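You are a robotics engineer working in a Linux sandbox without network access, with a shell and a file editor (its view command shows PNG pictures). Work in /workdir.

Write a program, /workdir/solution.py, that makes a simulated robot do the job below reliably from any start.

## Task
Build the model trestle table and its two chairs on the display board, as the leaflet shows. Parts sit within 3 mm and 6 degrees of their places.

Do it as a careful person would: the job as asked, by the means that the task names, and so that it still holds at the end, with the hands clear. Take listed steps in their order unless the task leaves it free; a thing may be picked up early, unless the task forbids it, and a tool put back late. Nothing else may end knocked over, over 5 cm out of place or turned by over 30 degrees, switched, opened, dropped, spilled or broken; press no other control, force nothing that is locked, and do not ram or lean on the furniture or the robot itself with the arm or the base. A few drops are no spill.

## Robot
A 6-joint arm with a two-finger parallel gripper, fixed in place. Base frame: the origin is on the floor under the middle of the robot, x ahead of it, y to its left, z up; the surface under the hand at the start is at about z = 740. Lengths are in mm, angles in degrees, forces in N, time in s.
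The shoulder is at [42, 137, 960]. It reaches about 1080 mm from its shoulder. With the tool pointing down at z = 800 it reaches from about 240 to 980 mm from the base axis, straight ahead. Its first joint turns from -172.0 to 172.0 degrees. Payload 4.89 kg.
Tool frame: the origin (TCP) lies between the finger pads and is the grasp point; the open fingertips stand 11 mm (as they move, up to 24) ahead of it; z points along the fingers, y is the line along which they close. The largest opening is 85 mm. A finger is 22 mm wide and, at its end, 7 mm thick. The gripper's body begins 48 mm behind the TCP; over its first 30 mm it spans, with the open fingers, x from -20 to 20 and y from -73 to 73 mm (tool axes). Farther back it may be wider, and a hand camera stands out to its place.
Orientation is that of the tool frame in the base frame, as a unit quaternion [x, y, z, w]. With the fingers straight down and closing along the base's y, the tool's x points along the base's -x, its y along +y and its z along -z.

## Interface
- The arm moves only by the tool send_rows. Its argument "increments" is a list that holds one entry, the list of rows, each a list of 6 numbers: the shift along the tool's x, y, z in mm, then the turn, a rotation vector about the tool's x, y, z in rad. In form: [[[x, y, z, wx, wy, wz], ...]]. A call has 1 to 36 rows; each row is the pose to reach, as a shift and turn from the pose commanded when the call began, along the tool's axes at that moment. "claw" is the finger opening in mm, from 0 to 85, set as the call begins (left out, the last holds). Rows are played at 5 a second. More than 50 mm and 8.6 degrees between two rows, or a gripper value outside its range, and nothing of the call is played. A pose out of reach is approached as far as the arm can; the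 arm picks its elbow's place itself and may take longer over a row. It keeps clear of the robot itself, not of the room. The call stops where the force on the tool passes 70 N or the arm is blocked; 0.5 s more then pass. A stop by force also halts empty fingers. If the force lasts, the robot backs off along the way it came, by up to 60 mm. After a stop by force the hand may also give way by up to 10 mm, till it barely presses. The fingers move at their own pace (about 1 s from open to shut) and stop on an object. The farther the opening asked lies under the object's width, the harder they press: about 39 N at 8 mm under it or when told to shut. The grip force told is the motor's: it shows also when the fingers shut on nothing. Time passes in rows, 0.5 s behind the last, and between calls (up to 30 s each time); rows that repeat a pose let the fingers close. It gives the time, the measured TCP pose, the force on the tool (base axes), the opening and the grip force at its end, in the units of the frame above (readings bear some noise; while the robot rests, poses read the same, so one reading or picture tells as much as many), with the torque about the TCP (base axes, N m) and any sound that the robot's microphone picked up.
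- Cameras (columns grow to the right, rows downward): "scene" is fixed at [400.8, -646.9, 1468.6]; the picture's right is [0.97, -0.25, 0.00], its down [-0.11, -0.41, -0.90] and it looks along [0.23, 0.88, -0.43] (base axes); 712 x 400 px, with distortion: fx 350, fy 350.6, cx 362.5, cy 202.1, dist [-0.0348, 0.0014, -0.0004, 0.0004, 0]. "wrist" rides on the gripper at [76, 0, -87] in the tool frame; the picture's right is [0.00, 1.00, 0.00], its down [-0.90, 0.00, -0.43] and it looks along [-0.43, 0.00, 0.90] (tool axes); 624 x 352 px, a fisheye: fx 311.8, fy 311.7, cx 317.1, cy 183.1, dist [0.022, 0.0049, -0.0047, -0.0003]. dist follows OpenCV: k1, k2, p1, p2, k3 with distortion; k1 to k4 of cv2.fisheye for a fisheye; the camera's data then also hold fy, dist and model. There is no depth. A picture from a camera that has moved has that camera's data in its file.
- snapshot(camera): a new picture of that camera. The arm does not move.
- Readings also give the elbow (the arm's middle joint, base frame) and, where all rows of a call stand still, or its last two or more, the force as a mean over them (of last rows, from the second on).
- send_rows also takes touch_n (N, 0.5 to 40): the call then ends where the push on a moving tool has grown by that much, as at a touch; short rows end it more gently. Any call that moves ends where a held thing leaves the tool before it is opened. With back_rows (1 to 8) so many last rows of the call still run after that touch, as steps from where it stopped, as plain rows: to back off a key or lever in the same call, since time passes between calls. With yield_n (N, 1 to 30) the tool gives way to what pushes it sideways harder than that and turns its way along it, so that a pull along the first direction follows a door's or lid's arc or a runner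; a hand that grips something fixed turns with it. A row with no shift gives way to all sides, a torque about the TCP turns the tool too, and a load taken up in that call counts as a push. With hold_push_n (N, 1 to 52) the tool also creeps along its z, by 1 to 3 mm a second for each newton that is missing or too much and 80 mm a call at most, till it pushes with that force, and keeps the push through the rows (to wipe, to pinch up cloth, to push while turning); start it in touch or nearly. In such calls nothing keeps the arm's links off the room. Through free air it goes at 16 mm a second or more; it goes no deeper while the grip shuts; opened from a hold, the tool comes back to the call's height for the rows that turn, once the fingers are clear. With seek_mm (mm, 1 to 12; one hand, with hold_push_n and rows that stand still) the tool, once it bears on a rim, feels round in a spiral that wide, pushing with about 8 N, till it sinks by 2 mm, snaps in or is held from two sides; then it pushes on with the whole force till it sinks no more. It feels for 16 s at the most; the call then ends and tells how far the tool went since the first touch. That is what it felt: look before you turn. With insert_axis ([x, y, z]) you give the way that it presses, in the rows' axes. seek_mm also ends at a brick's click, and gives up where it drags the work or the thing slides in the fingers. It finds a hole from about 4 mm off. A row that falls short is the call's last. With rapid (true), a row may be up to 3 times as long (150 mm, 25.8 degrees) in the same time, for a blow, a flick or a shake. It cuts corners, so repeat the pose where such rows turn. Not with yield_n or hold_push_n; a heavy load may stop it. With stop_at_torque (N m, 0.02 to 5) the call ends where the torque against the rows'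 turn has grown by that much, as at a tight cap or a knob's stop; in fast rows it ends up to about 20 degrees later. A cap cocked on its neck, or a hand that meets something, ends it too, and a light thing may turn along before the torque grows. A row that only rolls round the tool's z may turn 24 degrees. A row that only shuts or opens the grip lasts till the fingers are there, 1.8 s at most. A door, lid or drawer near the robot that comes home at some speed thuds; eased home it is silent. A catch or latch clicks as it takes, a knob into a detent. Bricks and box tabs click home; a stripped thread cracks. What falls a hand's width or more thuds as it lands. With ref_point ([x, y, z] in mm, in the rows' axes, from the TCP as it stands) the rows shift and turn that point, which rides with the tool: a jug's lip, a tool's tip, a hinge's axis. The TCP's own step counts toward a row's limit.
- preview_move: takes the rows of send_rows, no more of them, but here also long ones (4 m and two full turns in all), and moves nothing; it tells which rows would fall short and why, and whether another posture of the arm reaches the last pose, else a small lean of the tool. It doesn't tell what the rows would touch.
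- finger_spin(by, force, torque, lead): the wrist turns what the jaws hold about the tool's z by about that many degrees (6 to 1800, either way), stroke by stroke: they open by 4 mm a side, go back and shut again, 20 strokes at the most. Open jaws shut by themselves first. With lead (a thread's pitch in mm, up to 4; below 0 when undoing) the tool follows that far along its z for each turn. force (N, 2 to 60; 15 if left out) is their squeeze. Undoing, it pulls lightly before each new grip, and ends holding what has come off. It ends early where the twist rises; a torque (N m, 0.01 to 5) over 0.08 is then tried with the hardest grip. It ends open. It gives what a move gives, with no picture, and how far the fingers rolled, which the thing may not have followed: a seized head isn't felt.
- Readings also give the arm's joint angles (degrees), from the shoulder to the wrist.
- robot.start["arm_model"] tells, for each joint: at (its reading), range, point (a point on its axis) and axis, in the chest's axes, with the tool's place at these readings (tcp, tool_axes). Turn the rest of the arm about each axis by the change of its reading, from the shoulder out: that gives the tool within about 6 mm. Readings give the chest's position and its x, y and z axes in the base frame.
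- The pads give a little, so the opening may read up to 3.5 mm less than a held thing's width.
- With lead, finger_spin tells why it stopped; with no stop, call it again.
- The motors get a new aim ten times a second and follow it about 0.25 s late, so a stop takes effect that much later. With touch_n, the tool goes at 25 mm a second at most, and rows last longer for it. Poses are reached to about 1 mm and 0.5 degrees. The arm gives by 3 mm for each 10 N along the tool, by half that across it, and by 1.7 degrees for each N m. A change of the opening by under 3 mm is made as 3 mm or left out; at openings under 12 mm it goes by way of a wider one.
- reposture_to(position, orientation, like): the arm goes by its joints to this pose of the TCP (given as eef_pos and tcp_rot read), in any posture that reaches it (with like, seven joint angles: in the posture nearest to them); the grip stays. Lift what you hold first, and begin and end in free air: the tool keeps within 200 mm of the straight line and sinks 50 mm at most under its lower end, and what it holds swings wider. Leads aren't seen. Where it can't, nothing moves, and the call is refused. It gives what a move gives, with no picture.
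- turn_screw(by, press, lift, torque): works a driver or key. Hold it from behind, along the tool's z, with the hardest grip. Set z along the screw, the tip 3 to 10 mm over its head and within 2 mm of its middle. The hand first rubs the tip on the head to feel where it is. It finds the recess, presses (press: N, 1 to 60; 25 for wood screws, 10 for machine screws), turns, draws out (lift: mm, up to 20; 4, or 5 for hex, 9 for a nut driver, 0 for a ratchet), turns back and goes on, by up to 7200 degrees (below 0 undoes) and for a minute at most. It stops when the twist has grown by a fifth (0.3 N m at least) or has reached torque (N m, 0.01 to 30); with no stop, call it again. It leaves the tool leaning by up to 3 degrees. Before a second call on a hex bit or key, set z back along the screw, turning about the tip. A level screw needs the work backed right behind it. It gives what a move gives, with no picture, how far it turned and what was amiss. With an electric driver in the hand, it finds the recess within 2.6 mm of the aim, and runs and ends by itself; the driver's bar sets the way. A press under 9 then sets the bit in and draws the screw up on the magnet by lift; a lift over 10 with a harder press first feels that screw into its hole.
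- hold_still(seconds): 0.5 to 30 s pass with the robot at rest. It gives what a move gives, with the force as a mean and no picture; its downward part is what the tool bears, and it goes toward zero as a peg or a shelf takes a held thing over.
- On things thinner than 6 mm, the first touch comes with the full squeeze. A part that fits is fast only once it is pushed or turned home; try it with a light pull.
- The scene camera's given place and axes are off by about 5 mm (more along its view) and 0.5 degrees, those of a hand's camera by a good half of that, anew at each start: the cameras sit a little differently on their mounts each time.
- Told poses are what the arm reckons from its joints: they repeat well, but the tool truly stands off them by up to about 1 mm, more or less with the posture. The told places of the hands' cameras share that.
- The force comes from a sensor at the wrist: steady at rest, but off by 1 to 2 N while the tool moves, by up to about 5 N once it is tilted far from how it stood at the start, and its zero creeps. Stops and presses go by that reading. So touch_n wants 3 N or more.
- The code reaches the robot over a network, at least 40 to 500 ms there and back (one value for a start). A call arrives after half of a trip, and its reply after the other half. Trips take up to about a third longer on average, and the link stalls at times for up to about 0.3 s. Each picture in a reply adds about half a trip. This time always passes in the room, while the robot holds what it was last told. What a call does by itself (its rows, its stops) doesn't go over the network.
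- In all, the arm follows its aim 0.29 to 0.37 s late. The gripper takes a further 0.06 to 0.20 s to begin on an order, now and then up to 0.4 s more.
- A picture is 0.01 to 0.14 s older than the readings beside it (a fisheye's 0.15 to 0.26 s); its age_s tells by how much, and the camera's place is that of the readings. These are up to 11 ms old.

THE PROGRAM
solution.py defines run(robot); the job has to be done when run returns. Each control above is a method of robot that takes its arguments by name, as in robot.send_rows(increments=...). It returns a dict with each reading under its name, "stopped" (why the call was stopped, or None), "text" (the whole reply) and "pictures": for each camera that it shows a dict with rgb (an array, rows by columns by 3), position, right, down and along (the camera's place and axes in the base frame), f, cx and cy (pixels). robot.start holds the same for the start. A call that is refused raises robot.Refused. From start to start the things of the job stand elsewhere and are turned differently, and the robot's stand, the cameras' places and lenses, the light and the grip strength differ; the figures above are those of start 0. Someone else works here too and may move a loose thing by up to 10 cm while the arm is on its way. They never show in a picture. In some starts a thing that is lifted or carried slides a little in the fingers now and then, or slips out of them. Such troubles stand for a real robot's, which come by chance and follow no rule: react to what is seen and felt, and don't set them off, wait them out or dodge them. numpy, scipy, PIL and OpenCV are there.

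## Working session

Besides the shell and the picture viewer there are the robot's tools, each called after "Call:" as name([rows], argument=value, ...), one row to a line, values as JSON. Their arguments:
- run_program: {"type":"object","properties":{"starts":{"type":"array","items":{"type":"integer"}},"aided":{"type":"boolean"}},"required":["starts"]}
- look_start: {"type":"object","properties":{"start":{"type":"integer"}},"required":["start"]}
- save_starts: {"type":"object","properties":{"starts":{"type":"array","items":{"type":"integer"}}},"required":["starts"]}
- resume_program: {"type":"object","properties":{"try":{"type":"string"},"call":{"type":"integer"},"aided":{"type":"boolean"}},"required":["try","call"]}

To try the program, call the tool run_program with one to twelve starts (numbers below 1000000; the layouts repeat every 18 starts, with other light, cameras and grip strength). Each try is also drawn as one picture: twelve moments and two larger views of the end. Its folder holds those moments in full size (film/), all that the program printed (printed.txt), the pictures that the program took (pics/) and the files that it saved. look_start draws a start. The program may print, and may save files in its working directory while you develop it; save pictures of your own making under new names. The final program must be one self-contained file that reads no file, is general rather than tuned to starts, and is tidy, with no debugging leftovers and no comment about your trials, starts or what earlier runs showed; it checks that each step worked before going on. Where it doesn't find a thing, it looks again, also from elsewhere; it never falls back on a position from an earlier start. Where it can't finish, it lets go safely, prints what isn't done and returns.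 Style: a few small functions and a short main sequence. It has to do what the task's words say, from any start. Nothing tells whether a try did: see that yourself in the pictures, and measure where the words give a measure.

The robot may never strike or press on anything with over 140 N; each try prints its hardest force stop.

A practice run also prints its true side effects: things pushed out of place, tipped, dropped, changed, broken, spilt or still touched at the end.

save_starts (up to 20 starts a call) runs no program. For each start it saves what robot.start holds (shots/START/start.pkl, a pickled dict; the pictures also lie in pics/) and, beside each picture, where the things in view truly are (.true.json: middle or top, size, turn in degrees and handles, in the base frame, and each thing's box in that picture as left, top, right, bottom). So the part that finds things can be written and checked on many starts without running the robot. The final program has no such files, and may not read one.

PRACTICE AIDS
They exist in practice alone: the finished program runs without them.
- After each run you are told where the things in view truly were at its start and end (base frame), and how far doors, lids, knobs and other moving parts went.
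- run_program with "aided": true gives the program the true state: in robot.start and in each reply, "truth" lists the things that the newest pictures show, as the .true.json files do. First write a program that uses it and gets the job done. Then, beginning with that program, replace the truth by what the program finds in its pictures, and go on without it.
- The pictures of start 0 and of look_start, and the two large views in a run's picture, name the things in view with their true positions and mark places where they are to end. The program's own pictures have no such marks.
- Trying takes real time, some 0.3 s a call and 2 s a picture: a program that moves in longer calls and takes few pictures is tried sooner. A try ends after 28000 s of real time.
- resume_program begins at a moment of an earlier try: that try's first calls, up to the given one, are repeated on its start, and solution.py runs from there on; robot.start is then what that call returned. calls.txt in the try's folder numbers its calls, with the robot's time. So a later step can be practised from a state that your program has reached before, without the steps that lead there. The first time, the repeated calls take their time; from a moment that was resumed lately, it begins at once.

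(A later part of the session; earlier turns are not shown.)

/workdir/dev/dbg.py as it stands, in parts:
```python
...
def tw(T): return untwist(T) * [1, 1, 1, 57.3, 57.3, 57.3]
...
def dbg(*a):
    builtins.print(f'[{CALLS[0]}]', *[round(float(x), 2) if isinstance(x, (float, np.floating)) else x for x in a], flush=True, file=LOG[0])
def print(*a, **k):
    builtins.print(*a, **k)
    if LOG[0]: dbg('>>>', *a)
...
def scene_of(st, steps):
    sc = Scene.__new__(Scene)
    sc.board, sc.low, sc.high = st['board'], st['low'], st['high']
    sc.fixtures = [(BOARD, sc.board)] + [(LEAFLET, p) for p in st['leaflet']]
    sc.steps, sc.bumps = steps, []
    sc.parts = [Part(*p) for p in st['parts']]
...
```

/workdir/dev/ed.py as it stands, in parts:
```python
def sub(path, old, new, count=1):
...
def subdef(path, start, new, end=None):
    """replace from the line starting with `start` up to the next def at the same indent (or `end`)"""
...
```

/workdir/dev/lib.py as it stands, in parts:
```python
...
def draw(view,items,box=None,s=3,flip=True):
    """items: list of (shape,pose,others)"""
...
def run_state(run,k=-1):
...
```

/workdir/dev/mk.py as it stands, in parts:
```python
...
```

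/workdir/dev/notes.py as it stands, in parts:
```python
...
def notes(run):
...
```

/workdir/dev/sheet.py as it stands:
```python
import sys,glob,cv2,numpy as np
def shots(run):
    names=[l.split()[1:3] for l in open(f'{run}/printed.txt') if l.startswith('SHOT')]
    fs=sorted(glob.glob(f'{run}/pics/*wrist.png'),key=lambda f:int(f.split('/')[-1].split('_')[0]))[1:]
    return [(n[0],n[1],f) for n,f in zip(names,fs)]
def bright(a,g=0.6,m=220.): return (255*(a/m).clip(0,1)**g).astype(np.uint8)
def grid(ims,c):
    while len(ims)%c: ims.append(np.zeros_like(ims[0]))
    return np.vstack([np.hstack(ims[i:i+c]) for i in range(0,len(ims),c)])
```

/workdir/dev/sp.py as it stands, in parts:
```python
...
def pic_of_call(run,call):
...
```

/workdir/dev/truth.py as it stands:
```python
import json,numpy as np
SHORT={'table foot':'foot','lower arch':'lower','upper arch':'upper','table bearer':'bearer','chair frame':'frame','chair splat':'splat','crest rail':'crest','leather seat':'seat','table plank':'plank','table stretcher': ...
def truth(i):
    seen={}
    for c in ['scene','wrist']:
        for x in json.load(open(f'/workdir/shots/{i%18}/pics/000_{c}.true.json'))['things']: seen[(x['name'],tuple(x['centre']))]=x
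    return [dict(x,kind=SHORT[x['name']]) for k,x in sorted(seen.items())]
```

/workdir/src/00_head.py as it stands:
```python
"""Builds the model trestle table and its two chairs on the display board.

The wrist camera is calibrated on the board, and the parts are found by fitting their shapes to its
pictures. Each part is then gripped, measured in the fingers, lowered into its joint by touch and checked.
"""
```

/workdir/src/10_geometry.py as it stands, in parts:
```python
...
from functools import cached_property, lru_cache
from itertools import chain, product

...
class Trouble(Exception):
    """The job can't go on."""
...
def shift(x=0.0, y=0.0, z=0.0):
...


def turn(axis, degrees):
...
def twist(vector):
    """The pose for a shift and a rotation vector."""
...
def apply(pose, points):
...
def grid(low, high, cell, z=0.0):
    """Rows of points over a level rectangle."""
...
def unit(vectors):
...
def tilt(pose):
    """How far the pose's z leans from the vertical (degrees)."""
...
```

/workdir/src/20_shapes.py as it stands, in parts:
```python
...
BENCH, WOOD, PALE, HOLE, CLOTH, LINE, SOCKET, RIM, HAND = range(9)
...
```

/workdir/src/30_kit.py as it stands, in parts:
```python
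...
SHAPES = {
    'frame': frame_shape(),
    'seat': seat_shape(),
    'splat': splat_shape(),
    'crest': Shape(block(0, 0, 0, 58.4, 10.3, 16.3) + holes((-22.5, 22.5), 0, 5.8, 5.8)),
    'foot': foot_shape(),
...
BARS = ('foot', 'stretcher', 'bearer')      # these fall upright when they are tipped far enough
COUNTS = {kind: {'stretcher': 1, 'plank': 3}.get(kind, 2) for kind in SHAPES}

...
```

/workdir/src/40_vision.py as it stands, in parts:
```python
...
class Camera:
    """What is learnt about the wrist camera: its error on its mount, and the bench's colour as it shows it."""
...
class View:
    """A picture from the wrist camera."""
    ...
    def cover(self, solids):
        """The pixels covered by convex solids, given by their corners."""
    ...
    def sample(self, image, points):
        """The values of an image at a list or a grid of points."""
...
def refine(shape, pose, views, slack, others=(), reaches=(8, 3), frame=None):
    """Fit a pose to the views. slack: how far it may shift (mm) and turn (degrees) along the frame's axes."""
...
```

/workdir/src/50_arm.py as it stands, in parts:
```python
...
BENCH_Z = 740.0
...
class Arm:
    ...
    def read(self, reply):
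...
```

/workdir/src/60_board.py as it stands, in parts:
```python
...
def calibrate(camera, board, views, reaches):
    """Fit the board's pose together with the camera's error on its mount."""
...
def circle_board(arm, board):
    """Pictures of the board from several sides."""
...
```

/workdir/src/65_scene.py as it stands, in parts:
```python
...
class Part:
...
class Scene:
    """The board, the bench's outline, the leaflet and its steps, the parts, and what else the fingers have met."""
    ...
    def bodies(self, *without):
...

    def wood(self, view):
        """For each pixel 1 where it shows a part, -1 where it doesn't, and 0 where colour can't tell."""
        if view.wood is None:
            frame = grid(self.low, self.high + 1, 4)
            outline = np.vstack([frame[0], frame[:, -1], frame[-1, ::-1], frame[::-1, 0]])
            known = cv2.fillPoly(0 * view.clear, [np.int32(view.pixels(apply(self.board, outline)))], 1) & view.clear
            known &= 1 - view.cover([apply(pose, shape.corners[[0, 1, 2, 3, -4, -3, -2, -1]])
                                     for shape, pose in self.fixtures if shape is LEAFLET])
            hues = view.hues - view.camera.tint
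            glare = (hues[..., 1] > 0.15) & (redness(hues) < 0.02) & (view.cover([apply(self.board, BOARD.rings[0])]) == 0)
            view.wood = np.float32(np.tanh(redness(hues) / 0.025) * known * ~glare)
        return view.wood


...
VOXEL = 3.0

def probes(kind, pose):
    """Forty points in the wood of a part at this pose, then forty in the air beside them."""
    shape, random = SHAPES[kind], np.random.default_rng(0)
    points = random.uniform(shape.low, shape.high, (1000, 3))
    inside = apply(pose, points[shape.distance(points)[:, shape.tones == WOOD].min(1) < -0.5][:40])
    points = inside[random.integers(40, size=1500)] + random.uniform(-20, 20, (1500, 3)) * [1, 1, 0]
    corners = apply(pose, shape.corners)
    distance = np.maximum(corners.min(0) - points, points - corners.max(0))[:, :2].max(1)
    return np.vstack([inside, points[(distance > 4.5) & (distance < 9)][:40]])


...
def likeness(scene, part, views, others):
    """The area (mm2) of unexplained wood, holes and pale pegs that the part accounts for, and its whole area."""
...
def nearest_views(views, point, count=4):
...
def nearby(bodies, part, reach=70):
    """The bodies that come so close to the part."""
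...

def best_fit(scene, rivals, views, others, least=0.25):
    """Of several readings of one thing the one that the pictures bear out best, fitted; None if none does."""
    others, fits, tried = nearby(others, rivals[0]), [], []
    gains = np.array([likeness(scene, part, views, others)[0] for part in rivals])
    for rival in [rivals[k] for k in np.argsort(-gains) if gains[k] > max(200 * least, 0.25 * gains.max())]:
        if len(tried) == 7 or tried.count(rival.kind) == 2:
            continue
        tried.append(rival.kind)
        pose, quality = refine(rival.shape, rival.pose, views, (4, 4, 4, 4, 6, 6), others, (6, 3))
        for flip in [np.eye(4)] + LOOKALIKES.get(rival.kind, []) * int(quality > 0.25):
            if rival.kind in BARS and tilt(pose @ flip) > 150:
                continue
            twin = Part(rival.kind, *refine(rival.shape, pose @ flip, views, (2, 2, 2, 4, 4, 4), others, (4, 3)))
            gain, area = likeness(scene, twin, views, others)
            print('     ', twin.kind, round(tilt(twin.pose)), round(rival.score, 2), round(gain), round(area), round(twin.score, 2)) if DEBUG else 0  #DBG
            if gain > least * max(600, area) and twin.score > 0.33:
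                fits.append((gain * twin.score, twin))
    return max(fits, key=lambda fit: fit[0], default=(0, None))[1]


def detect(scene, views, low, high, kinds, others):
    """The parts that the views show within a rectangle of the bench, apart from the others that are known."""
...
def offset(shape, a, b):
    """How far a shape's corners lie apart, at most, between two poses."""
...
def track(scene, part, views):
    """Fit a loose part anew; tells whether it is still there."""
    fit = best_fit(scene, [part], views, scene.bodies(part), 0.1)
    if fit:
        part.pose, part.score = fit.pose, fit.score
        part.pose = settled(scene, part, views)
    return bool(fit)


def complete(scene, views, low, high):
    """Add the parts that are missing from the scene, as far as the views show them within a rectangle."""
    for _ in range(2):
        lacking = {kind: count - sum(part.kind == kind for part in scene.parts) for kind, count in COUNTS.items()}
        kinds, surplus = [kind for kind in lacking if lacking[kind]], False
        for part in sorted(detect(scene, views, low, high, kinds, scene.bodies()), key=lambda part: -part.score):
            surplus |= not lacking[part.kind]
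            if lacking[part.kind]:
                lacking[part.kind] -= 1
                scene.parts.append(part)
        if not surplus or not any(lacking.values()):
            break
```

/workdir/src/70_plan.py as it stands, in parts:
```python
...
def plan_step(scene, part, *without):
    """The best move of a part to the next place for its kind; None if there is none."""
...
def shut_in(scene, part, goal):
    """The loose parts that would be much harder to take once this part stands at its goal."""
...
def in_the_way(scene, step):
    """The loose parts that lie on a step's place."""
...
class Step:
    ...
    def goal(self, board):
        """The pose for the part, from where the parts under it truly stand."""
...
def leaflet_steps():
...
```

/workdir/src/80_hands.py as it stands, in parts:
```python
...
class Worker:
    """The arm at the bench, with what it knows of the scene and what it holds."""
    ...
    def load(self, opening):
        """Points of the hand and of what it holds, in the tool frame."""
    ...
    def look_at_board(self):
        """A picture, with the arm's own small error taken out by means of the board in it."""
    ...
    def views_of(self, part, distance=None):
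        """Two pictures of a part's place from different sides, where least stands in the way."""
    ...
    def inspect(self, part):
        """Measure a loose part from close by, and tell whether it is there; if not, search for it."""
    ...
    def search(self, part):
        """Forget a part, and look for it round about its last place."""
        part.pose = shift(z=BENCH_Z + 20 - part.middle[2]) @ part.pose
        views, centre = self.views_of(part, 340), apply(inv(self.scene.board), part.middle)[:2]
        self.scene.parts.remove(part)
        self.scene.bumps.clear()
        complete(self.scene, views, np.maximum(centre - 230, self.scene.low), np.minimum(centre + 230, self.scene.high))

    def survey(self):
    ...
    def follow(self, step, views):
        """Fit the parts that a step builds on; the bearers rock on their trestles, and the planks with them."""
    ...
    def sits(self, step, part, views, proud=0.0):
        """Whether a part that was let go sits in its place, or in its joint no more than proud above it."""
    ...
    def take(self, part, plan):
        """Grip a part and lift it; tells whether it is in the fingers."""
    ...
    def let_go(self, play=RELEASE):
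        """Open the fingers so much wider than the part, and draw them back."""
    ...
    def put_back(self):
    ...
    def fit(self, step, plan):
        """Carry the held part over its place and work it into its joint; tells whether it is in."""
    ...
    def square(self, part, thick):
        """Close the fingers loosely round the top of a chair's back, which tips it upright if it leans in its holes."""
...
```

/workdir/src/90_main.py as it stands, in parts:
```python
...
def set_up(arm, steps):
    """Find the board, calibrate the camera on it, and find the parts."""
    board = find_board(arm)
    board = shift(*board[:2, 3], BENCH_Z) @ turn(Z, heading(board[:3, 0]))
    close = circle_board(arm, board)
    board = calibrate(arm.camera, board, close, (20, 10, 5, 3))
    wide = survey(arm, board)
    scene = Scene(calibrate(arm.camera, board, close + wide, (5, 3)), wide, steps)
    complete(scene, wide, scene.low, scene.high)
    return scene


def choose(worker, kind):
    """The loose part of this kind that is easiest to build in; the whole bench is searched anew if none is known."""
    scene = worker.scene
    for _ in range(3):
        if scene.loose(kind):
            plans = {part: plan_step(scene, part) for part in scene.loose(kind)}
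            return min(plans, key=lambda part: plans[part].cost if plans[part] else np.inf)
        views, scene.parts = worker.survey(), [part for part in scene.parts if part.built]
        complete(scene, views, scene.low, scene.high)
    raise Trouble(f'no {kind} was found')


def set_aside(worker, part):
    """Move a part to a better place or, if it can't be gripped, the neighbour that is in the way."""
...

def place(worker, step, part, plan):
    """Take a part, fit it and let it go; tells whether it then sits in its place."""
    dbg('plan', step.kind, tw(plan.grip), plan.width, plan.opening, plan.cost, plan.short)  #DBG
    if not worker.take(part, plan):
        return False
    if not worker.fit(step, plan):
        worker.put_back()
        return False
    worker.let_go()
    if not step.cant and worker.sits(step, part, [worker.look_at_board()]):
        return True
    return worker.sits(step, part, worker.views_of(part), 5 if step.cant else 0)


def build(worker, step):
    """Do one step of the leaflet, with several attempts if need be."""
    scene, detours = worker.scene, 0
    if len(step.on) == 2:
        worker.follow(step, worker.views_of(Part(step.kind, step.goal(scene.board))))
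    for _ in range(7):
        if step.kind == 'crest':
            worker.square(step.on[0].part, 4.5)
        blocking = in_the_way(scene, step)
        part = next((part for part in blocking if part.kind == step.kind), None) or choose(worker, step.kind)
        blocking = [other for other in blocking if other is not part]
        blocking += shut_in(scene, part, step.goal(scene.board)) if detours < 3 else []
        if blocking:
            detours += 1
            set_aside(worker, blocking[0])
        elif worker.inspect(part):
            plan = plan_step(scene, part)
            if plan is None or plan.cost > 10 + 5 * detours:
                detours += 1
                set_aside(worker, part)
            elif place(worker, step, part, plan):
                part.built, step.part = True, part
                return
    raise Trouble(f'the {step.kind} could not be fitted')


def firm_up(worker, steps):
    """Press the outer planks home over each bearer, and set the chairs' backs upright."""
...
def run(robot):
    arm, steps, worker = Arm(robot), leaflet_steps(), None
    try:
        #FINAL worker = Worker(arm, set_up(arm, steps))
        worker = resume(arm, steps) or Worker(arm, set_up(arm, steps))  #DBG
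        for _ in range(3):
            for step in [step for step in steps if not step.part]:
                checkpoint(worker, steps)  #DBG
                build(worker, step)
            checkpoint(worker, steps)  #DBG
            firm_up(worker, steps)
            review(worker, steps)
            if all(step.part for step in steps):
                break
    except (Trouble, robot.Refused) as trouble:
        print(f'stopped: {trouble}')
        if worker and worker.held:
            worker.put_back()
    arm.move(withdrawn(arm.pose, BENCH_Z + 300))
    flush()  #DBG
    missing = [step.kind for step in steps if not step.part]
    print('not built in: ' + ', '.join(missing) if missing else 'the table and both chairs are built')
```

```bash
cd /workdir && ls runs | tail -30 && cat dev/sp.py dev/notes.py dev/hist.py dev/lg.sh dev/ed.py && grep -n "" runs/018_start31/log.txt | tail -25 | cut -c1-200
```

```text
010_start15
010_start16
010_start17
011_start13
012_start13
013_start13
014_start13
015_start13
016_start0
016_start10
016_start15
016_start3
017_start1
017_start15
017_start2
017_start4
017_start5
017_start6
018_start19
018_start22
018_start23
018_start25
018_start26
018_start27
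018_start29
018_start30
018_start31
018_start32
018_start34
018_start35
"""sp.py RUN call call ... : show the wrist pictures taken at/after these call numbers (debug numbering)"""
import sys,glob,cv2,json,numpy as np
sys.path.insert(0,'/workdir/dev')
from sheet import grid
def pic_of_call(run,call):
    d=f'/workdir/runs/{run}'
    snaps=[int(l.split()[0]) for l in open(d+'/calls.txt') if 'snapshot' in l]
    fs=[f for f in sorted(glob.glob(d+'/pics/*_wrist.png'),key=lambda f:int(f.split('/')[-1].split('_')[0])) if not f.endswith('/000_wrist.png')]
    snaps=snaps[len(snaps)-len(fs):] if len(fs)<=len(snaps) else [0]*(len(fs)-len(snaps))+snaps
    k=max(i for i,c in enumerate(snaps) if c<=call)
    return fs[k],snaps[k]
if __name__=='__main__':
    ims=[]
    for c in map(int,sys.argv[2:]):
        f,c=pic_of_call(sys.argv[1],c); im=cv2.imread(f)[::-1,::-1]
        im=(255*(im/255.)**0.75).astype(np.uint8).copy(); cv2.putText(im,str(c),(5,20),0,0.6,(255,255,255),2); ims.append(im)
    cv2.imwrite('/tmp/o.png',grid(ims,2 if len(ims) in(2,4) else 3))
"""in-hand pictures with truth from aided runs"""
from lib import *
from sp import pic_of_call
from truth import SHORT
def notes(run):
    d=pickle.load(open(f'/workdir/runs/{run}/notes.pkl','rb')); out=[]; ref=None
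    for n in d['notes']:
        n['run']=run
        if n['held'] is None: continue
        n['kind']=n['parts'][n['held']][0]
        n['truth']=[t for t in d['truth'].get(n['calls'],[]) if SHORT.get(t['name'])==n['kind']]
        if n['tag']=='ref': ref=n; k=0
        else: k+=1
        n['ref']=ref; n['k']=k; out.append(n)
    return out
def setup(n):
    steps=leaflet_steps(); sc=scene_of(n,steps); cam=Camera(); cam.correction,cam.tint=n['correction'],n['tint']
    view=View(load(pic_of_call(n['run'],n['calls'])[0]),n['width'],cam); view.fix=n['fix']
    part=sc.parts[n['held']]; part.pose=view.fix@view.tool@n['ref']['grasp']
    return sc,view,part
"""hist.py RUN kinds: true board-frame place of parts on the board whenever it changes"""
from notes import *
run=sys.argv[1]; kinds=sys.argv[2].split(',')
d=pickle.load(open(f'/workdir/runs/{run}/notes.pkl','rb')); B=inv(d['notes'][-1]['board'])
last={}
for c,tr in sorted(d['truth'].items()):
    for t in tr:
        k=SHORT.get(t['name'])
        if k not in kinds: continue
        p=apply(B,t['centre'])
        if abs(p[0])>145 or abs(p[1])>125: continue
        key=(k,p[0]>0 if k!='plank' else round((p[1]+31.6)/46))
        if key not in last or np.linalg.norm(last[key][0]-p)>1.6 or abs(last[key][1]-t['tilt'])>1:
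            print(c,k,p.round(1),'tilt',t['tilt']); last[key]=(p,t['tilt'])
#!/bin/bash
# lg.sh RUN : condensed log
f=/workdir/runs/$1/log.txt
grep -Ev "\] (fix|under|settle|held|pregrasp|down|grip|inspect|in\?) " $f | cut -c1-${2:-150}
def sub(path, old, new, count=1):
    path='/workdir/src/'+path if '/' not in path else path
    s=open(path).read(); assert old in s, (path, old); open(path,'w').write(s.replace(old,new,count))
def subdef(path, start, new, end=None):
    """replace from the line starting with `start` up to the next def at the same indent (or `end`)"""
    import re
    path='/workdir/src/'+path
    s=open(path).read(); a=s.index(start); ind=a-s.rfind('\n',0,a)-1; a-=ind
    if end: b=s.index(end,a+1)
    else:
        m=re.compile(r'\n+(?= {0,%d}\S)'%ind).search(s,a+ind+1); b=m.start()+1 if m else len(s)
    open(path,'w').write(s[:a]+new+s[b:])
105:[132] insert err [-0.7  -0.15 -7.53 -0.05  0.12  0.02] [0.6 0.2 0.2] [-0.04, 0.13, -0.01] stopped in row 9:  None
106:[134] fix [-0.16  0.01 -0.36  0.02  0.02  0.01] 0.65
107:[134] held [-0.01  0.14 -0.   -0.02  0.03 -0.05] 0.51 loose [0.01 3.51 1.91] 0.51
108:[134] under frame [ 0.07 -0.01  0.   -0.    0.   -0.06] 0.68 tilt 0.05
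109:[135] insert err [-0.19 -0.4   0.49 -0.18  0.11 -0.22] [-0.3  0.1  3.3] [-0.12, 0.05, 0.0]  None
110:[136] fix [-0.14 -0.15 -0.53  0.04  0.03 -0.02] 0.65
111:[136] held [-0.01 -0.03 -0.   -0.    0.01  0.  ] 0.5 loose [0.39 3.01 1.7 ] 0.48
112:[136] under frame [-0.22  0.16  0.   -0.   -0.01  0.08] 0.57 tilt 0.05
113:[136] in? 0.86
114:[139] fix [-0.15 -0.03 -0.58  0.03  0.02 -0.02] 0.66
115:[139] under frame [-0.01 -0.02  0.   -0.   -0.    0.04] 0.67 tilt 0.06
116:[139] verify [-0.63 -0.45 -1.66 -1.37  0.29 -0.26] 0.44 offset 2.12 home 0.46 0.28
117:[139] === step 5 cpu 44
118:[143] settle 2.17 1.59 0.77
119:[143] inspect splat [-0.86  0.29 -5.24 -0.77  0.45  2.29] 0.43 z 0.0 tilt 0.0
120:[143] plan splat [   0.      0.     51.03  127.29 -127.29    0.  ] 51.8 65.8 1.49 0.0
121:[145] pregrasp [-0.12  0.05  0.01  0.   -0.01  0.07] 0.31
122:[146] down [-0.49 -0.47  0.5   0.25 -0.02  0.21] [-0.2  0.9  0.9] None
123:[147] grip 51.8 52.1 24.9 [-0.2  0.9  1.2]
124:[149] set down [  -4.54  145.37 -100.32    0.06    0.17   -2.37] stopped in row 8: the held thing left the tool; the commande lost
125:[151] >>> the splat has slipped from the fingers
126:[153] fix [-0.05  0.32  0.06 -0.02  0.   -0.02] 0.66
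127:[155] fix [ 0.06 -0.19 -0.15 -0.    0.02  0.06] 0.66
128:[218] >>> stopped: no splat was found
129:[219] >>> not built in: splat, crest, crest, foot, foot, lower, lower, stretcher, upper, upper, bearer, bearer, plank, plank, plank
```

```bash
cd /workdir && python dev/sp.py 018_start31 153 155 && cp /tmp/o.png /tmp/o31.png && python dev/sp.py 018_start29 503 505 && python - <<'E'
import cv2,numpy as np
a=cv2.imread('/tmp/o31.png');b=cv2.imread('/tmp/o.png');cv2.imwrite('/tmp/o.png',np.vstack([a,b]))
E
tail -12 runs/018_start29/log.txt | cut -c1-180; python - <<'E'
import pickle
for r,c in (('018_start31',155),('018_start29',505)):
    d=pickle.load(open(f'/workdir/runs/{r}/notes.pkl','rb'))
    for t in d['truth'][c]: print(r,{k:t[k] for k in t if k in('name','centre','tilt','yaw','size','turn')})
E
```

```text
[534] fix [-0.05  0.04  0.14 -0.   -0.   -0.02] 0.45
[536] fix [-0.16  0.04 -0.03 -0.   -0.01  0.03] 0.38
[536] under bearer [ 1.21  0.23  0.07 -0.    2.28 -0.4 ] 0.71 tilt 2.59
[536] under bearer [ 1.05 -0.05  0.08  0.    2.07  0.06] 0.73 tilt 1.96
[536] verify [ 0.34 -0.2  -1.57  0.2   0.11  0.09] 0.76 offset 1.93 home 0.56 0.29
[536] === step 19 cpu 114
[538] fix [-0.15  0.12  0.18 -0.   -0.   -0.01] 0.63
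[540] fix [ 0.06  0.08 -0.08 -0.    0.    0.01] 0.63
[540] under bearer [ 0.3  -0.    0.05  0.    0.62 -0.03] 0.68 tilt 3.21
[540] under bearer [ 0.59 -0.05  0.06  0.    1.12  0.07] 0.74 tilt 3.08
[603] >>> stopped: no plank was found
[604] >>> not built in: plank
018_start31 {'name': 'table foot', 'centre': [632.0, 190.0, 750.0], 'size': [18.0, 112.0, 20.0], 'yaw': 137.0, 'tilt': 0}
018_start31 {'name': 'lower arch', 'centre': [601.0, 254.0, 766.0], 'size': [14.0, 59.0, 52.0], 'yaw': 140.0, 'tilt': 0}
018_start31 {'name': 'upper arch', 'centre': [720.0, 466.0, 760.0], 'size': [14.0, 60.0, 38.0], 'yaw': -143.0, 'tilt': 14}
018_start31 {'name': 'table bearer', 'centre': [340.0, 360.0, 760.0], 'size': [16.0, 128.0, 17.0], 'yaw': 32.0, 'tilt': 0}
018_start31 {'name': 'chair frame', 'centre': [519.0, 573.0, 777.0], 'size': [56.0, 54.0, 57.0], 'yaw': -45.0, 'tilt': 0}
018_start31 {'name': 'chair splat', 'centre': [710.0, 441.0, 765.0], 'size': [52.0, 7.0, 65.0], 'yaw': -36.0, 'tilt': 59}
018_start31 {'name': 'crest rail', 'centre': [615.0, 71.0, 748.0], 'size': [59.0, 11.0, 17.0], 'yaw': -139.0, 'tilt': 0}
018_start31 {'name': 'leather seat', 'centre': [598.0, 487.0, 809.0], 'size': [43.0, 35.0, 14.0], 'yaw': -45.0, 'tilt': 0}
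018_start31 {'name': 'table foot', 'centre': [459.0, 263.0, 750.0], 'size': [18.0, 112.0, 20.0], 'yaw': -51.0, 'tilt': 0}
018_start31 {'name': 'lower arch', 'centre': [723.0, 74.0, 766.0], 'size': [14.0, 59.0, 52.0], 'yaw': -130.0, 'tilt': 0}
018_start31 {'name': 'upper arch', 'centre': [844.0, 371.0, 759.0], 'size': [14.0, 60.0, 38.0], 'yaw': -149.0, 'tilt': 0}
018_start31 {'name': 'table bearer', 'centre': [381.0, 385.0, 760.0], 'size': [16.0, 128.0, 17.0], 'yaw': 32.0, 'tilt': 0}
018_start31 {'name': 'chair frame', 'centre': [601.0, 491.0, 777.0], 'size': [56.0, 54.0, 57.0], 'yaw': -45.0, 'tilt': 0}
018_start31 {'name': 'chair splat', 'centre': [534.0, 588.0, 830.0], 'size': [52.0, 7.0, 65.0], 'yaw': -45.0, 'tilt': 0}
018_start31 {'name': 'crest rail', 'centre': [917.0, 115.0, 748.0], 'size': [59.0, 11.0, 17.0], 'yaw': 71.0, 'tilt': 0}
018_start31 {'name': 'leather seat', 'centre': [516.0, 570.0, 809.0], 'size': [43.0, 35.0, 14.0], 'yaw': 135.0, 'tilt': 0}
018_start29 {'name': 'table foot', 'centre': [505.0, 507.0, 764.0], 'size': [18.0, 112.0, 20.0], 'yaw': 135.0, 'tilt': 0}
018_start29 {'name': 'lower arch', 'centre': [505.0, 507.0, 792.0], 'size': [14.0, 59.0, 52.0], 'yaw': -45.0, 'tilt': 0}
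018_start29 {'name': 'upper arch', 'centre': [505.0, 507.0, 824.0], 'size': [14.0, 60.0, 38.0], 'yaw': -45.0, 'tilt': 0}
018_start29 {'name': 'table bearer', 'centre': [394.0, 617.0, 843.0], 'size': [16.0, 128.0, 17.0], 'yaw': 135.0, 'tilt': 0}
018_start29 {'name': 'chair frame', 'centre': [484.0, 679.0, 777.0], 'size': [56.0, 54.0, 57.0], 'yaw': -46.0, 'tilt': 0}
018_start29 {'name': 'chair splat', 'centre': [501.0, 696.0, 831.0], 'size': [52.0, 7.0, 65.0], 'yaw': -46.0, 'tilt': 8}
018_start29 {'name': 'crest rail', 'centre': [582.0, 613.0, 865.0], 'size': [59.0, 11.0, 17.0], 'yaw': -45.0, 'tilt': 1}
018_start29 {'name': 'leather seat', 'centre': [481.0, 676.0, 809.0], 'size': [43.0, 35.0, 14.0], 'yaw': 135.0, 'tilt': 0}
018_start29 {'name': 'table foot', 'centre': [394.0, 617.0, 764.0], 'size': [18.0, 112.0, 20.0], 'yaw': -45.0, 'tilt': 0}
018_start29 {'name': 'lower arch', 'centre': [394.0, 617.0, 792.0], 'size': [14.0, 59.0, 52.0], 'yaw': -45.0, 'tilt': 0}
018_start29 {'name': 'upper arch', 'centre': [394.0, 617.0, 824.0], 'size': [14.0, 60.0, 38.0], 'yaw': 135.0, 'tilt': 0}
018_start29 {'name': 'table bearer', 'centre': [505.0, 506.0, 843.0], 'size': [16.0, 128.0, 17.0], 'yaw': -45.0, 'tilt': 0}
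018_start29 {'name': 'chair frame', 'centre': [566.0, 597.0, 777.0], 'size': [56.0, 54.0, 57.0], 'yaw': -45.0, 'tilt': 0}
018_start29 {'name': 'chair splat', 'centre': [581.0, 613.0, 831.0], 'size': [52.0, 7.0, 65.0], 'yaw': -45.0, 'tilt': 1}
018_start29 {'name': 'crest rail', 'centre': [505.0, 700.0, 864.0], 'size': [59.0, 11.0, 17.0], 'yaw': -46.0, 'tilt': 8}
018_start29 {'name': 'leather seat', 'centre': [563.0, 594.0, 809.0], 'size': [43.0, 35.0, 14.0], 'yaw': 135.0, 'tilt': 0}
```

View /tmp/o.png

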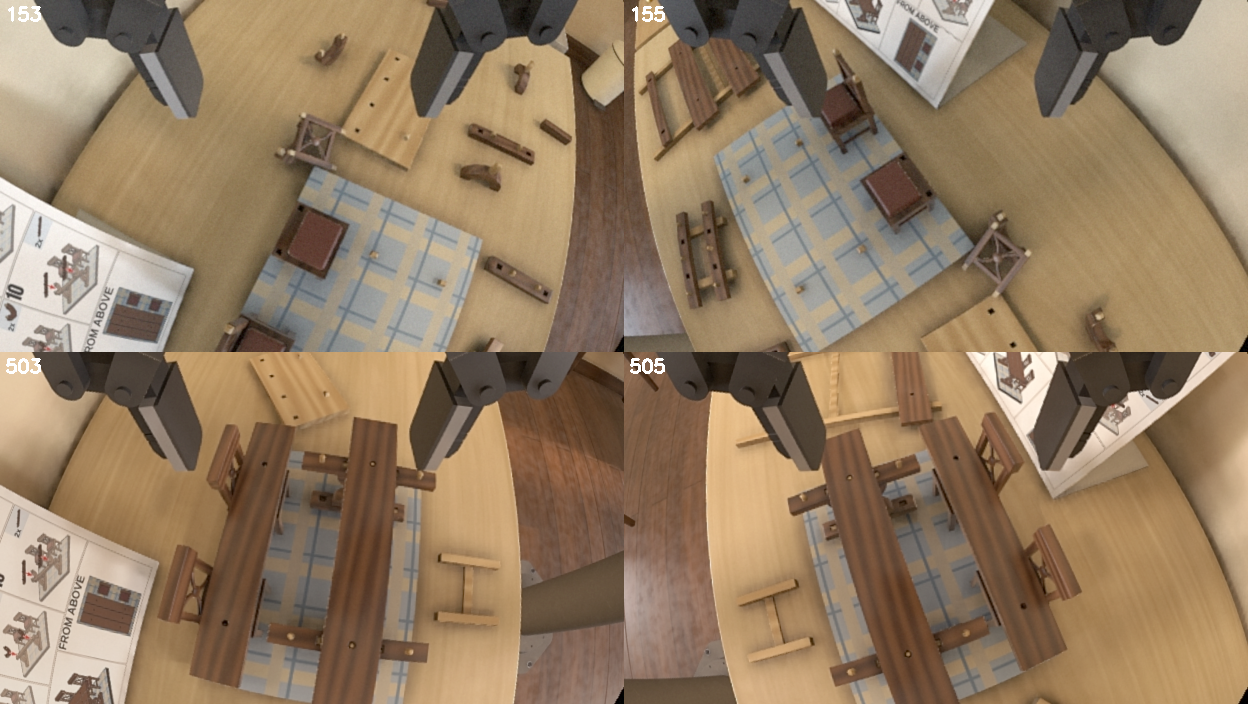

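```bash
cd /workdir && cat > src/67_stray.py <<'E'


# ---------------------------------------------------------------- parts that have fallen and lie anyhow

def unexplained(scene, view):
    """Like Scene.wood, but wood that the known parts account for counts for little."""
    known = view.cover([apply(part.pose, corners) for part in scene.parts for corners in part.shape.rings])
    return scene.wood(view) * np.where(scene.wood(view) < 0, 1.5, 1 - 0.85 * cv2.dilate(known, np.ones((3, 3)))).astype(np.float32)


def stray_wood(scene, views, low, high):
    """Points over a rectangle of the bench at which the views agree on wood that no known part accounts for."""
    masks, found = [unexplained(scene, view) for view in views], []
    for z in np.arange(2, 140, 4):
        points = apply(scene.board, grid(low, high, VOXEL, z))
        values = np.array([view.sample(mask, points) for view, mask in zip(views, masks)])
        found.append(points[(values.min(0) > -0.2) & ((values > 0.5).sum(0) >= np.maximum(2, (values != 0).sum(0) / 2))])
    return np.vstack(found)


def tumbled(scene, views, spots, kind, count=4000):
    """Poses of any tilt in which a part covers the stray wood; many random ones are jostled, and the best kept."""
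    random, shape, masks = np.random.default_rng(0), SHAPES[kind], [unexplained(scene, view) for view in views]
    points, size = interior(kind)[:80] - shape.middle, shape.high - shape.low
    turns = Rotation.random(count, random)
    places = random.choice(spots, count) - turns.apply(random.choice(points, count))

    def worth(places, turns, blur):
        cloud, total = places[:, None] + points @ turns.inv().as_matrix(), 0
        for view, mask in zip(views, masks):
            area = abs(turns.inv().apply(unit(places - view.eye))) @ (size.prod() / size)
            total += view.sample(cv2.GaussianBlur(mask, (0, 0), blur), cloud).mean(1) * area ** 0.5
        return total - np.maximum(0, BENCH_Z - cloud[..., 2].min(1)) * 5

    for stride in np.geomspace(8, 1, 6):
        scores = worth(places, turns, 0.5 + stride / 4)
        for _ in range(16):
            new_places = places + random.normal(size=places.shape) * stride * 0.6
            new_turns = turns * Rotation.from_rotvec(random.normal(size=places.shape) * stride * 2 / (size.sum() - size))
            new_scores = worth(new_places, new_turns, 0.5 + stride / 4)
            better = new_scores > scores
            places[better], turns[better], scores[better] = new_places[better], new_turns[better], new_scores[better]
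        keep = np.argsort(-scores)[:len(scores) // 2]
        places, turns = places[keep], turns[keep]
    poses = []
    for place, rotation in zip(places, turns.as_rotvec()):
        pose = twist(np.r_[place, rotation]) @ shift(*-shape.middle)
        poses += [pose] * all(offset(shape, pose, other) > 10 for other in poses)
    return poses[:24]
E
python - <<'E'
import sys; sys.path.insert(0,'/workdir/dev')
from ed import *
subdef('65_scene.py','def probes(','''def interior(kind):
    """Random points in the wood of a part."""
    shape = SHAPES[kind]
    points = np.random.default_rng(0).uniform(shape.low, shape.high, (1000, 3))
    return points[shape.distance(points)[:, shape.tones == WOOD].min(1) < -0.5]


def probes(kind, pose):
    """Forty points in the wood of a part at this pose, then forty in the air beside them."""
    random, inside = np.random.default_rng(0), apply(pose, interior(kind)[:40])
    random.uniform(size=3000)  #TMP
    points = inside[random.integers(40, size=1500)] + random.uniform(-20, 20, (1500, 3)) * [1, 1, 0]
    corners = apply(pose, SHAPES[kind].corners)
    distance = np.maximum(corners.min(0) - points, points - corners.max(0))[:, :2].max(1)
    return np.vstack([inside, points[(distance > 4.5) & (distance < 9)][:40]])
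''')
E
sed -i '/#TMP/d' src/65_scene.py
cat > dev/t20.py <<'E'
from lib import *
from sp import pic_of_call
import scipy; print(scipy.__version__, {k:len(interior(k)) for k in SHAPES})
def state_at(run,call):
    d=pickle.load(open(f'/workdir/runs/{run}/notes.pkl','rb'))
    n=[n for n in d['notes'] if n['calls']<=call][-1]
    steps=leaflet_steps(); sc=scene_of(n,steps); cam=Camera(); cam.correction,cam.tint=n['correction'],n['tint']
    return sc,cam,sc.parts[n['held']]
ims=[]
for run,calls in (('018_start31',(153,155)),('018_start29',(503,505))):
    sc,cam,part=state_at(run,calls[0]); sc.parts.remove(part)
    views=[View(load(pic_of_call(run,c)[0]),85,cam) for c in calls]
    t=time.time()
    spots=stray_wood(sc,views,np.maximum(-330,sc.low),np.minimum(330,sc.high)); print(len(spots),spots.mean(0),spots.std(0),time.time()-t)
    poses=tumbled(sc,views,spots,part.kind); print(len(poses),time.time()-t)
    res=[]
    for p in poses:
        q,ql=refine(part.shape,p,views,(8,8,8,10,10,10),nearby(sc.bodies(),Part(part.kind,p)),(10,6,3))
        g=likeness(sc,Part(part.kind,q),views,sc.bodies())
        print(apply(p,part.shape.middle),round(tilt(p)),'->',apply(q,part.shape.middle),round(tilt(q)),round(ql,2),g); res.append((ql*g[0],q))
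    q=max(res,key=lambda r:r[0])[1]
    ims+=[draw(v,[(part.shape,q,sc.bodies())],(200,150) if part.kind!='plank' else (400,300),3 if part.kind!='plank' else 1.5) for v in views]
cv2.imwrite('/tmp/o.png',tile(ims,2))
E
cd dev && python t20.py
```

```text
1.16.1 {'frame': 176, 'seat': 721, 'splat': 214, 'crest': 835, 'foot': 515, 'lower': 238, 'stretcher': 834, 'upper': 326, 'bearer': 434, 'plank': 870}
187 [700.78 429.34 779.25] [47.32 23.56 26.35] 0.24048185348510742
22 2.1230804920196533
[708.32 441.04 766.73] 53 -> [710.99 443.58 764.22] 54 0.31 [289.93 953.54]
[708.51 441.75 765.92] 50 -> [711.21 443.52 763.87] 54 0.31 [272.68 966.28]
[707.57 440.72 766.54] 44 -> [710.49 442.46 760.03] 45 0.27 [280.19 909.44]
[708.93 441.71 766.96] 60 -> [711.19 443.68 764.35] 57 0.29 [276.99 966.28]
[711.41 443.9  766.31] 138 -> [714.53 445.85 761.61] 137 0.28 [239.87 974.12]
[710.13 442.49 764.81] 70 -> [712.12 444.08 762.73] 69 0.31 [253.1  993.72]
[710.08 445.61 767.77] 136 -> [712.87 445.72 762.12] 140 0.25 [266.22 903.56]
[710.48 439.76 759.35] 55 -> [711.31 443.49 763.59] 54 0.31 [287.06 956.48]
[709.94 443.12 765.33] 88 -> [711.71 444.59 763.12] 90 0.3 [205.32 991.76]
[709.54 444.11 768.23] 150 -> [710.58 446.09 763.7 ] 143 0.24 [238.89 908.46]
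[708.84 442.98 766.46] 104 -> [710.31 445.99 761.12] 98 0.28 [162.04 966.28]
[711.96 448.32 757.6 ] 79 -> [712.07 449.54 764.19] 69 0.27 [105.04 907.48]
[708.27 447.4  764.5 ] 69 -> [708.91 447.54 760.9 ] 71 0.28 [ 177.31 1107.4 ]
[713.79 441.34 769.3 ] 110 -> [712.73 441.33 774.53] 115 0.28 [ 133.24 1249.5 ]
[707.79 440.36 768.23] 49 -> [706.51 444.57 772.03] 48 0.26 [ 148.92 1058.4 ]
[712.28 442.93 756.92] 99 -> [712.83 443.99 756.63] 86 0.3 [250.36 818.3 ]
[706.96 447.67 776.77] 127 -> [708.39 449.8  775.92] 127 0.26 [ 165.74 1176.  ]
[713.32 444.46 765.63] 166 -> [716.3  438.01 764.59] 159 0.29 [ 66.49 464.52]
[713.23 444.18 766.39] 15 -> [713.89 442.65 772.63] 15 0.35 [ 56.7  489.02]
[707.37 446.95 769.06] 82 -> [707.83 446.67 769.9 ] 86 0.28 [ 157.87 1162.28]
[711.37 442.26 766.16] 33 -> [710.71 441.89 766.6 ] 30 0.25 [ 49.17 503.72]
[715.08 448.11 760.25] 66 -> [720.79 447.11 748.8 ] 60 0.3 [ 52.07 810.46]
16287 [526.27 645.16 796.6 ] [66.53 69.54 33.1 ] 0.21985960006713867
24 2.121947765350342
[525.51 632.38 810.99] 146 -> [523.1  635.95 815.61] 159 0.55 [ 7180.34 11318.75]
[519.98 636.5  816.13] 149 -> [522.17 635.68 816.83] 165 0.62 [ 7317.29 11968.75]
[521.27 636.84 816.13] 30 -> [522.28 635.85 816.8 ] 14 0.57 [ 6940.13 11484.38]
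[519.13 635.53 821.75] 5 -> [521.93 634.94 820.02] 1 0.65 [ 7026.09 11487.5 ]
[522.7  637.74 801.74] 143 -> [523.62 636.39 812.39] 148 0.5 [ 7004.44 10171.88]
[520.87 644.44 801.98] 30 -> [522.77 636.04 815.62] 17 0.55 [ 6990.08 11159.38]
[524.61 635.15 804.78] 146 -> [523.03 636.74 814.63] 158 0.54 [ 7165.97 10940.62]
[528.29 633.53 812.64] 33 -> [522.27 635.93 816.64] 14 0.57 [ 6997.81 11465.62]
[529.64 640.93 789.39] 24 -> [523.53 636.85 812.16] 26 0.49 [6711.19 9881.25]
[527.97 633.1  816.16] 168 -> [521.87 635.09 820.02] 178 0.63 [ 7316.65 11968.75]
[524.28 631.68 819.64] 7 -> [521.94 634.92 820.03] 1 0.65 [ 7021.28 11490.62]
[522.81 637.43 809.78] 7 -> [521.87 635.17 819.93] 1 0.64 [ 7026.5  11481.25]
[528.35 643.37 791.17] 172 -> [521.64 635.23 818.77] 176 0.63 [ 7276.29 12062.5 ]
[528.76 634.72 807.87] 34 -> [522.96 636.43 815.28] 22 0.53 [ 6822.08 10690.62]
[527.17 639.72 797.04] 9 -> [522.69 636.23 815.67] 2 0.57 [ 7042.99 11368.75]
[533.1  639.73 793.71] 174 -> [522.93 636.43 815.14] 177 0.6 [ 7363.13 11800.  ]
[528.83 645.14 786.77] 28 -> [525.31 639.   804.16] 29 0.38 [6407.4  8053.12]
[527.93 643.05 787.18] 156 -> [522.94 636.53 814.52] 161 0.54 [ 7206.46 11090.62]
[529.05 643.27 787.24] 9 -> [521.71 635.18 818.81] 4 0.63 [ 6912.  11537.5]
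[527.85 643.36 792.  ] 148 -> [523.69 636.5  812.07] 149 0.51 [ 7063.23 10218.75]
[517.84 639.45 821.01] 48 -> [522.46 635.54 817.26] 27 0.46 [ 6691.43 11018.75]
[527.05 630.42 822.86] 165 -> [521.9  635.04 820.06] 178 0.63 [ 7316.43 11971.88]
[530.35 643.03 791.89] 11 -> [522.9  636.6  814.75] 3 0.54 [ 7025.11 11075.  ]
[519.31 647.   800.96] 33 -> [522.8  636.51 814.95] 19 0.52 [ 6825.19 10737.5 ]
```

View /tmp/o.png

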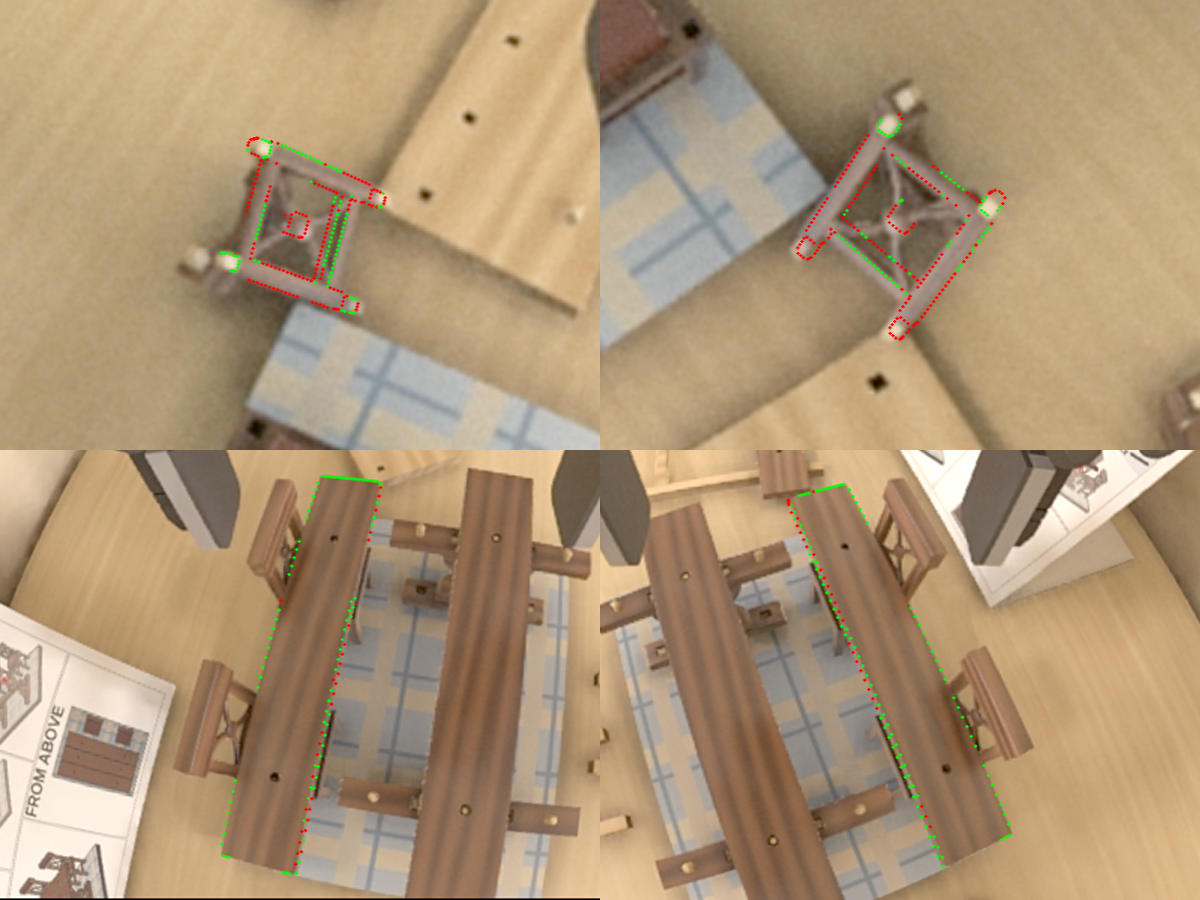

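```bash
cd /workdir && python - <<'E'
import sys; sys.path.insert(0,'/workdir/dev')
from ed import *
sub('67_stray.py','''    for place, rotation in zip(places, turns.as_rotvec()):
        pose = twist(np.r_[place, rotation]) @ shift(*-shape.middle)
        poses += [pose] * all(offset(shape, pose, other) > 10 for other in poses)
    return poses[:24]
''','''    for place, rotation in zip(places, turns.as_rotvec()):
        pose = twist(np.r_[place, rotation])
        pose = pose @ turn(X, 180 * (kind in TWO_FACED and tilt(pose) > 90)) @ shift(*-shape.middle)
        poses += [pose] * all(offset(shape, pose, other) > 10 for other in poses)
    return poses[:20]


def fallen(scene, views, spots):
    """The lacking part that accounts best for these spots of stray wood."""
    fits = []
    for rough in (Part(kind, pose) for kind in scene.lacking() for pose in tumbled(scene, views, spots, kind)):
        others = nearby(scene.bodies(), rough)
        part = Part(rough.kind, *refine(rough.shape, rough.pose, views, (8, 8, 8, 10, 10, 10), others, (10, 6, 3)))
        fits.append((part.score * likeness(scene, part, views, others)[0], part))
    return max(fits, key=lambda fit: fit[0])[1]


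def heaps(spots):
    """The spots in groups, the densest first, each with its centre."""
    while len(spots) > 15:
        tries = spots[::1 + len(spots) // 500]
        near = np.linalg.norm(tries[:, None] - spots, axis=2)
        densest = (near < 20).sum(1).argmax()
        yield tries[densest], spots[near[densest] < 70]
        spots = spots[near[densest] >= 70]
''')
sub('30_kit.py',"COUNTS = {","TWO_FACED = ('seat', 'stretcher', 'plank')      # these are the same either side up\nCOUNTS = {")
sub('65_scene.py','''    def wood(self, view):''','''    def lacking(self):
        """The kinds of which not all parts are known."""
        return [kind for kind, count in COUNTS.items() if sum(part.kind == kind for part in self.parts) < count]

    def wood(self, view):''')
subdef('65_scene.py','def complete(','''def complete(scene, views, low, high):
    """Add the parts that are missing from the scene, as far as the views show them within a rectangle."""
    for _ in range(2):
        found = detect(scene, views, low, high, scene.lacking(), scene.bodies())
        for part in sorted(found, key=lambda part: -part.score):
            scene.parts += [part] * (part.kind in scene.lacking())
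        if all(part in scene.parts for part in found) or not scene.lacking():
            break
''')
sub('65_scene.py','def best_fit(scene, rivals, views, others, least=0.25):','def best_fit(scene, rivals, views, others, least=0.25, sharp=0.33):')
sub('65_scene.py','twin.score > 0.33:','twin.score > sharp:')
sub('65_scene.py','fit = best_fit(scene, [part], views, scene.bodies(part), 0.1)','fit = best_fit(scene, [part], views, scene.bodies(part), 0.1, np.clip(0.8 * part.score, 0.25, 0.33))')
sub('80_hands.py','''        complete(self.scene, views, np.maximum(centre - 230, self.scene.low), np.minimum(centre + 230, self.scene.high))
''','''        self.gather(views, np.maximum(centre - 230, self.scene.low), np.minimum(centre + 230, self.scene.high))

    def gather(self, views, low, high):
        """Add the lacking parts that the views show; wood that is left over then is looked at from close by."""
        scene = self.scene
        complete(scene, views, low, high)
        for centre, spots in islice(heaps(stray_wood(scene, views, low, high)), 3):
            near = nearest_views(views, centre)
            if scene.lacking() and near:
                closer = self.views_of(fallen(scene, near, spots))
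                part = fallen(scene, closer + near[:2], spots)
                found = track(scene, part, closer)
                dbg('stray', centre, len(spots), part.kind, part.middle, tilt(part.pose), part.score, found)  #DBG
                scene.parts += [part] * found
''')
sub('00_head.py','from itertools import chain, product','from itertools import chain, islice, product') if 'itertools' in open('/workdir/src/00_head.py').read() else sub('10_geometry.py','from itertools import chain, product','from itertools import chain, islice, product')
sub('90_main.py','''        complete(scene, views, scene.low, scene.high)
    raise Trouble(f'no {kind} was found')''','''        worker.gather(views, scene.low, scene.high)
    raise Trouble(f'no {kind} was found')''')
E
cat > dev/t21.py <<'E'
from lib import *
from sp import pic_of_call
def state_at(run,call):
    d=pickle.load(open(f'/workdir/runs/{run}/notes.pkl','rb'))
    n=[n for n in d['notes'] if n['calls']<=call][-1]
    steps=leaflet_steps(); sc=scene_of(n,steps); cam=Camera(); cam.correction,cam.tint=n['correction'],n['tint']
    return sc,cam,sc.parts[n['held']]
ims=[]
for run,c0 in (('018_start31',155),('018_start29',540)):
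    snaps=[int(l.split()[0]) for l in open(f'/workdir/runs/{run}/calls.txt') if 'snapshot' in l]
    calls=[c for c in snaps if c>c0][:10]
    sc,cam,part=state_at(run,c0)
    if run.endswith('29'): sc,_,cam=run_state(run)
    sc.parts=[p for p in sc.parts if p.built]
    views=[View(load(pic_of_call(run,c)[0]),85,cam) for c in calls]
    t=time.time(); complete(sc,views,sc.low,sc.high); print(sc.lacking(),time.time()-t)
    spots=stray_wood(sc,views,sc.low,sc.high); print(len(spots),time.time()-t)
    for centre,sp in islice(heaps(spots),3):
        near=nearest_views(views,centre); p=fallen(sc,near,sp)
        print(centre,len(sp),p.kind,p.middle,tilt(p.pose),p.score,likeness(sc,p,near,sc.bodies()),track(sc,p,near),time.time()-t)
        ims+=[draw(v,[(p.shape,p.pose,sc.bodies())],(150,100) if p.kind!='plank' else (300,200),2 if p.kind!='plank' else 1) for v in near]
cv2.imwrite('/tmp/o.png',tile(ims,4))
E
cd dev && python t21.py
```

```text
['splat', 'upper'] 15.760626316070557
1369 17.465044021606445
[0] settle 31.22 65.84 6.29
[717.38 451.11 773.38] 1044 splat [711.78 444.03 765.62] 64.9333988868173 0.35103480116789254 [ 542.17 1239.21] True 24.03381609916687
[348.37 260.12 798.38] 140 upper [324.17 275.68 769.71] 20.74469322686177 0.5251847837257608 [ 33.97 104.86] False 32.442302227020264
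[467.2  141.35 802.07] 85 upper [433.82 167.41 792.5 ] 156.86157531767654 0.6270342059548644 [ 46.57 121.52] False 40.79993033409119
['plank'] 1.2151567935943604
7695 2.8264575004577637
[0] settle 62.26 0.34 74.54
[444.48 712.07 825.9 ] 2924 plank [521.98 634.93 819.77] 0.5761832705486245 0.843426025516842 [4930.73 8678.12] True 7.832686901092529
[0] settle 62.4 1.24 75.15
[601.55 559.43 821.89] 2118 plank [521.79 635.11 820.15] 2.0500103073533533 0.8135842422257664 [5287.66 9139.06] True 12.741114377975464
[0] settle 62.39 1.21 75.16
[531.51 642.13 809.91] 1768 plank [521.66 635.03 820.22] 0.8614539224611174 0.8207301662251762 [5257.75 9121.88] True 17.597591876983643
```

```bash
cd /workdir && python - <<'E'
import sys; sys.path.insert(0,'/workdir/dev')
from ed import *
sub('90_main.py','''    """Find the board, calibrate the camera on it, and find the parts."""''','''    """Find the board, calibrate the camera on it, and find the parts; gives the worker for that scene."""''')
sub('90_main.py','''    complete(scene, wide, scene.low, scene.high)
    return scene
''','''    worker = Worker(arm, scene)
    worker.gather(wide, scene.low, scene.high)
    return worker
''')
sub('90_main.py','#FINAL worker = Worker(arm, set_up(arm, steps))','#FINAL worker = set_up(arm, steps)')
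sub('90_main.py','or Worker(arm, set_up(arm, steps))  #DBG','or set_up(arm, steps)  #DBG')
sub('90_main.py','''    close = circle_board(arm, board)
    board = calibrate(arm.camera, board, close, (20, 10, 5, 3))''','''    near = circle_board(arm, board)
    board = calibrate(arm.camera, board, near, (20, 10, 5, 3))''')
sub('90_main.py','close + wide','near + wide')
subdef('90_main.py','def place(','''def place(worker, step, part, plan):
    """Take a part, fit it and let it go; tells whether it then sits in its place."""
    dbg('plan', step.kind, tw(plan.grip), plan.width, plan.opening, plan.cost, plan.short)  #DBG
    if not worker.take(part, plan):
        return False
    if not worker.fit(step, plan):
        worker.put_back()
        return False
    worker.let_go()
    return not step.cant and worker.sits(step, part, [worker.look_at_board()])
''')
subdef('90_main.py','def build(','''def build(worker, step):
    """Do one step of the leaflet, with several attempts if need be; gives the part that it has built in."""
    scene, detours = worker.scene, 0
    if len(step.on) == 2:
        worker.follow(step, worker.views_of(Part(step.kind, step.goal(scene.board))))
    for _ in range(10):
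        blocking = in_the_way(scene, step)
        part = next((part for part in blocking if part.kind == step.kind), None)
        if part and worker.sits(step, part, worker.views_of(part), 5 if step.cant else 0):
            return part
        if step.kind == 'crest' and not blocking:
            worker.square(step.on[0].part, 4.5)
        part = part or choose(worker, step.kind)
        blocking = [other for other in blocking if other is not part]
        blocking += shut_in(scene, part, step.goal(scene.board)) if detours < 3 else []
        if blocking:
            detours += 1
            set_aside(worker, blocking[0])
        elif worker.inspect(part):
            plan = plan_step(scene, part)
            if plan is None or plan.cost > 10 + 5 * detours:
                detours += 1
                set_aside(worker, part)
            elif place(worker, step, part, plan):
                return part
    raise Trouble(f'the {step.kind} could not be fitted')
''')
sub('90_main.py','''                build(worker, step)
''','''                step.part = build(worker, step)
                step.part.built = True
''')
E
python dev/mk.py 018_start35 18; grep -n "=== step" runs/018_start35/log.txt | tail -4
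```

```text
resume at call 478
354:[420] === step 15 cpu 93
375:[438] === step 16 cpu 97
396:[456] === step 17 cpu 100
426:[478] === step 18 cpu 104
```

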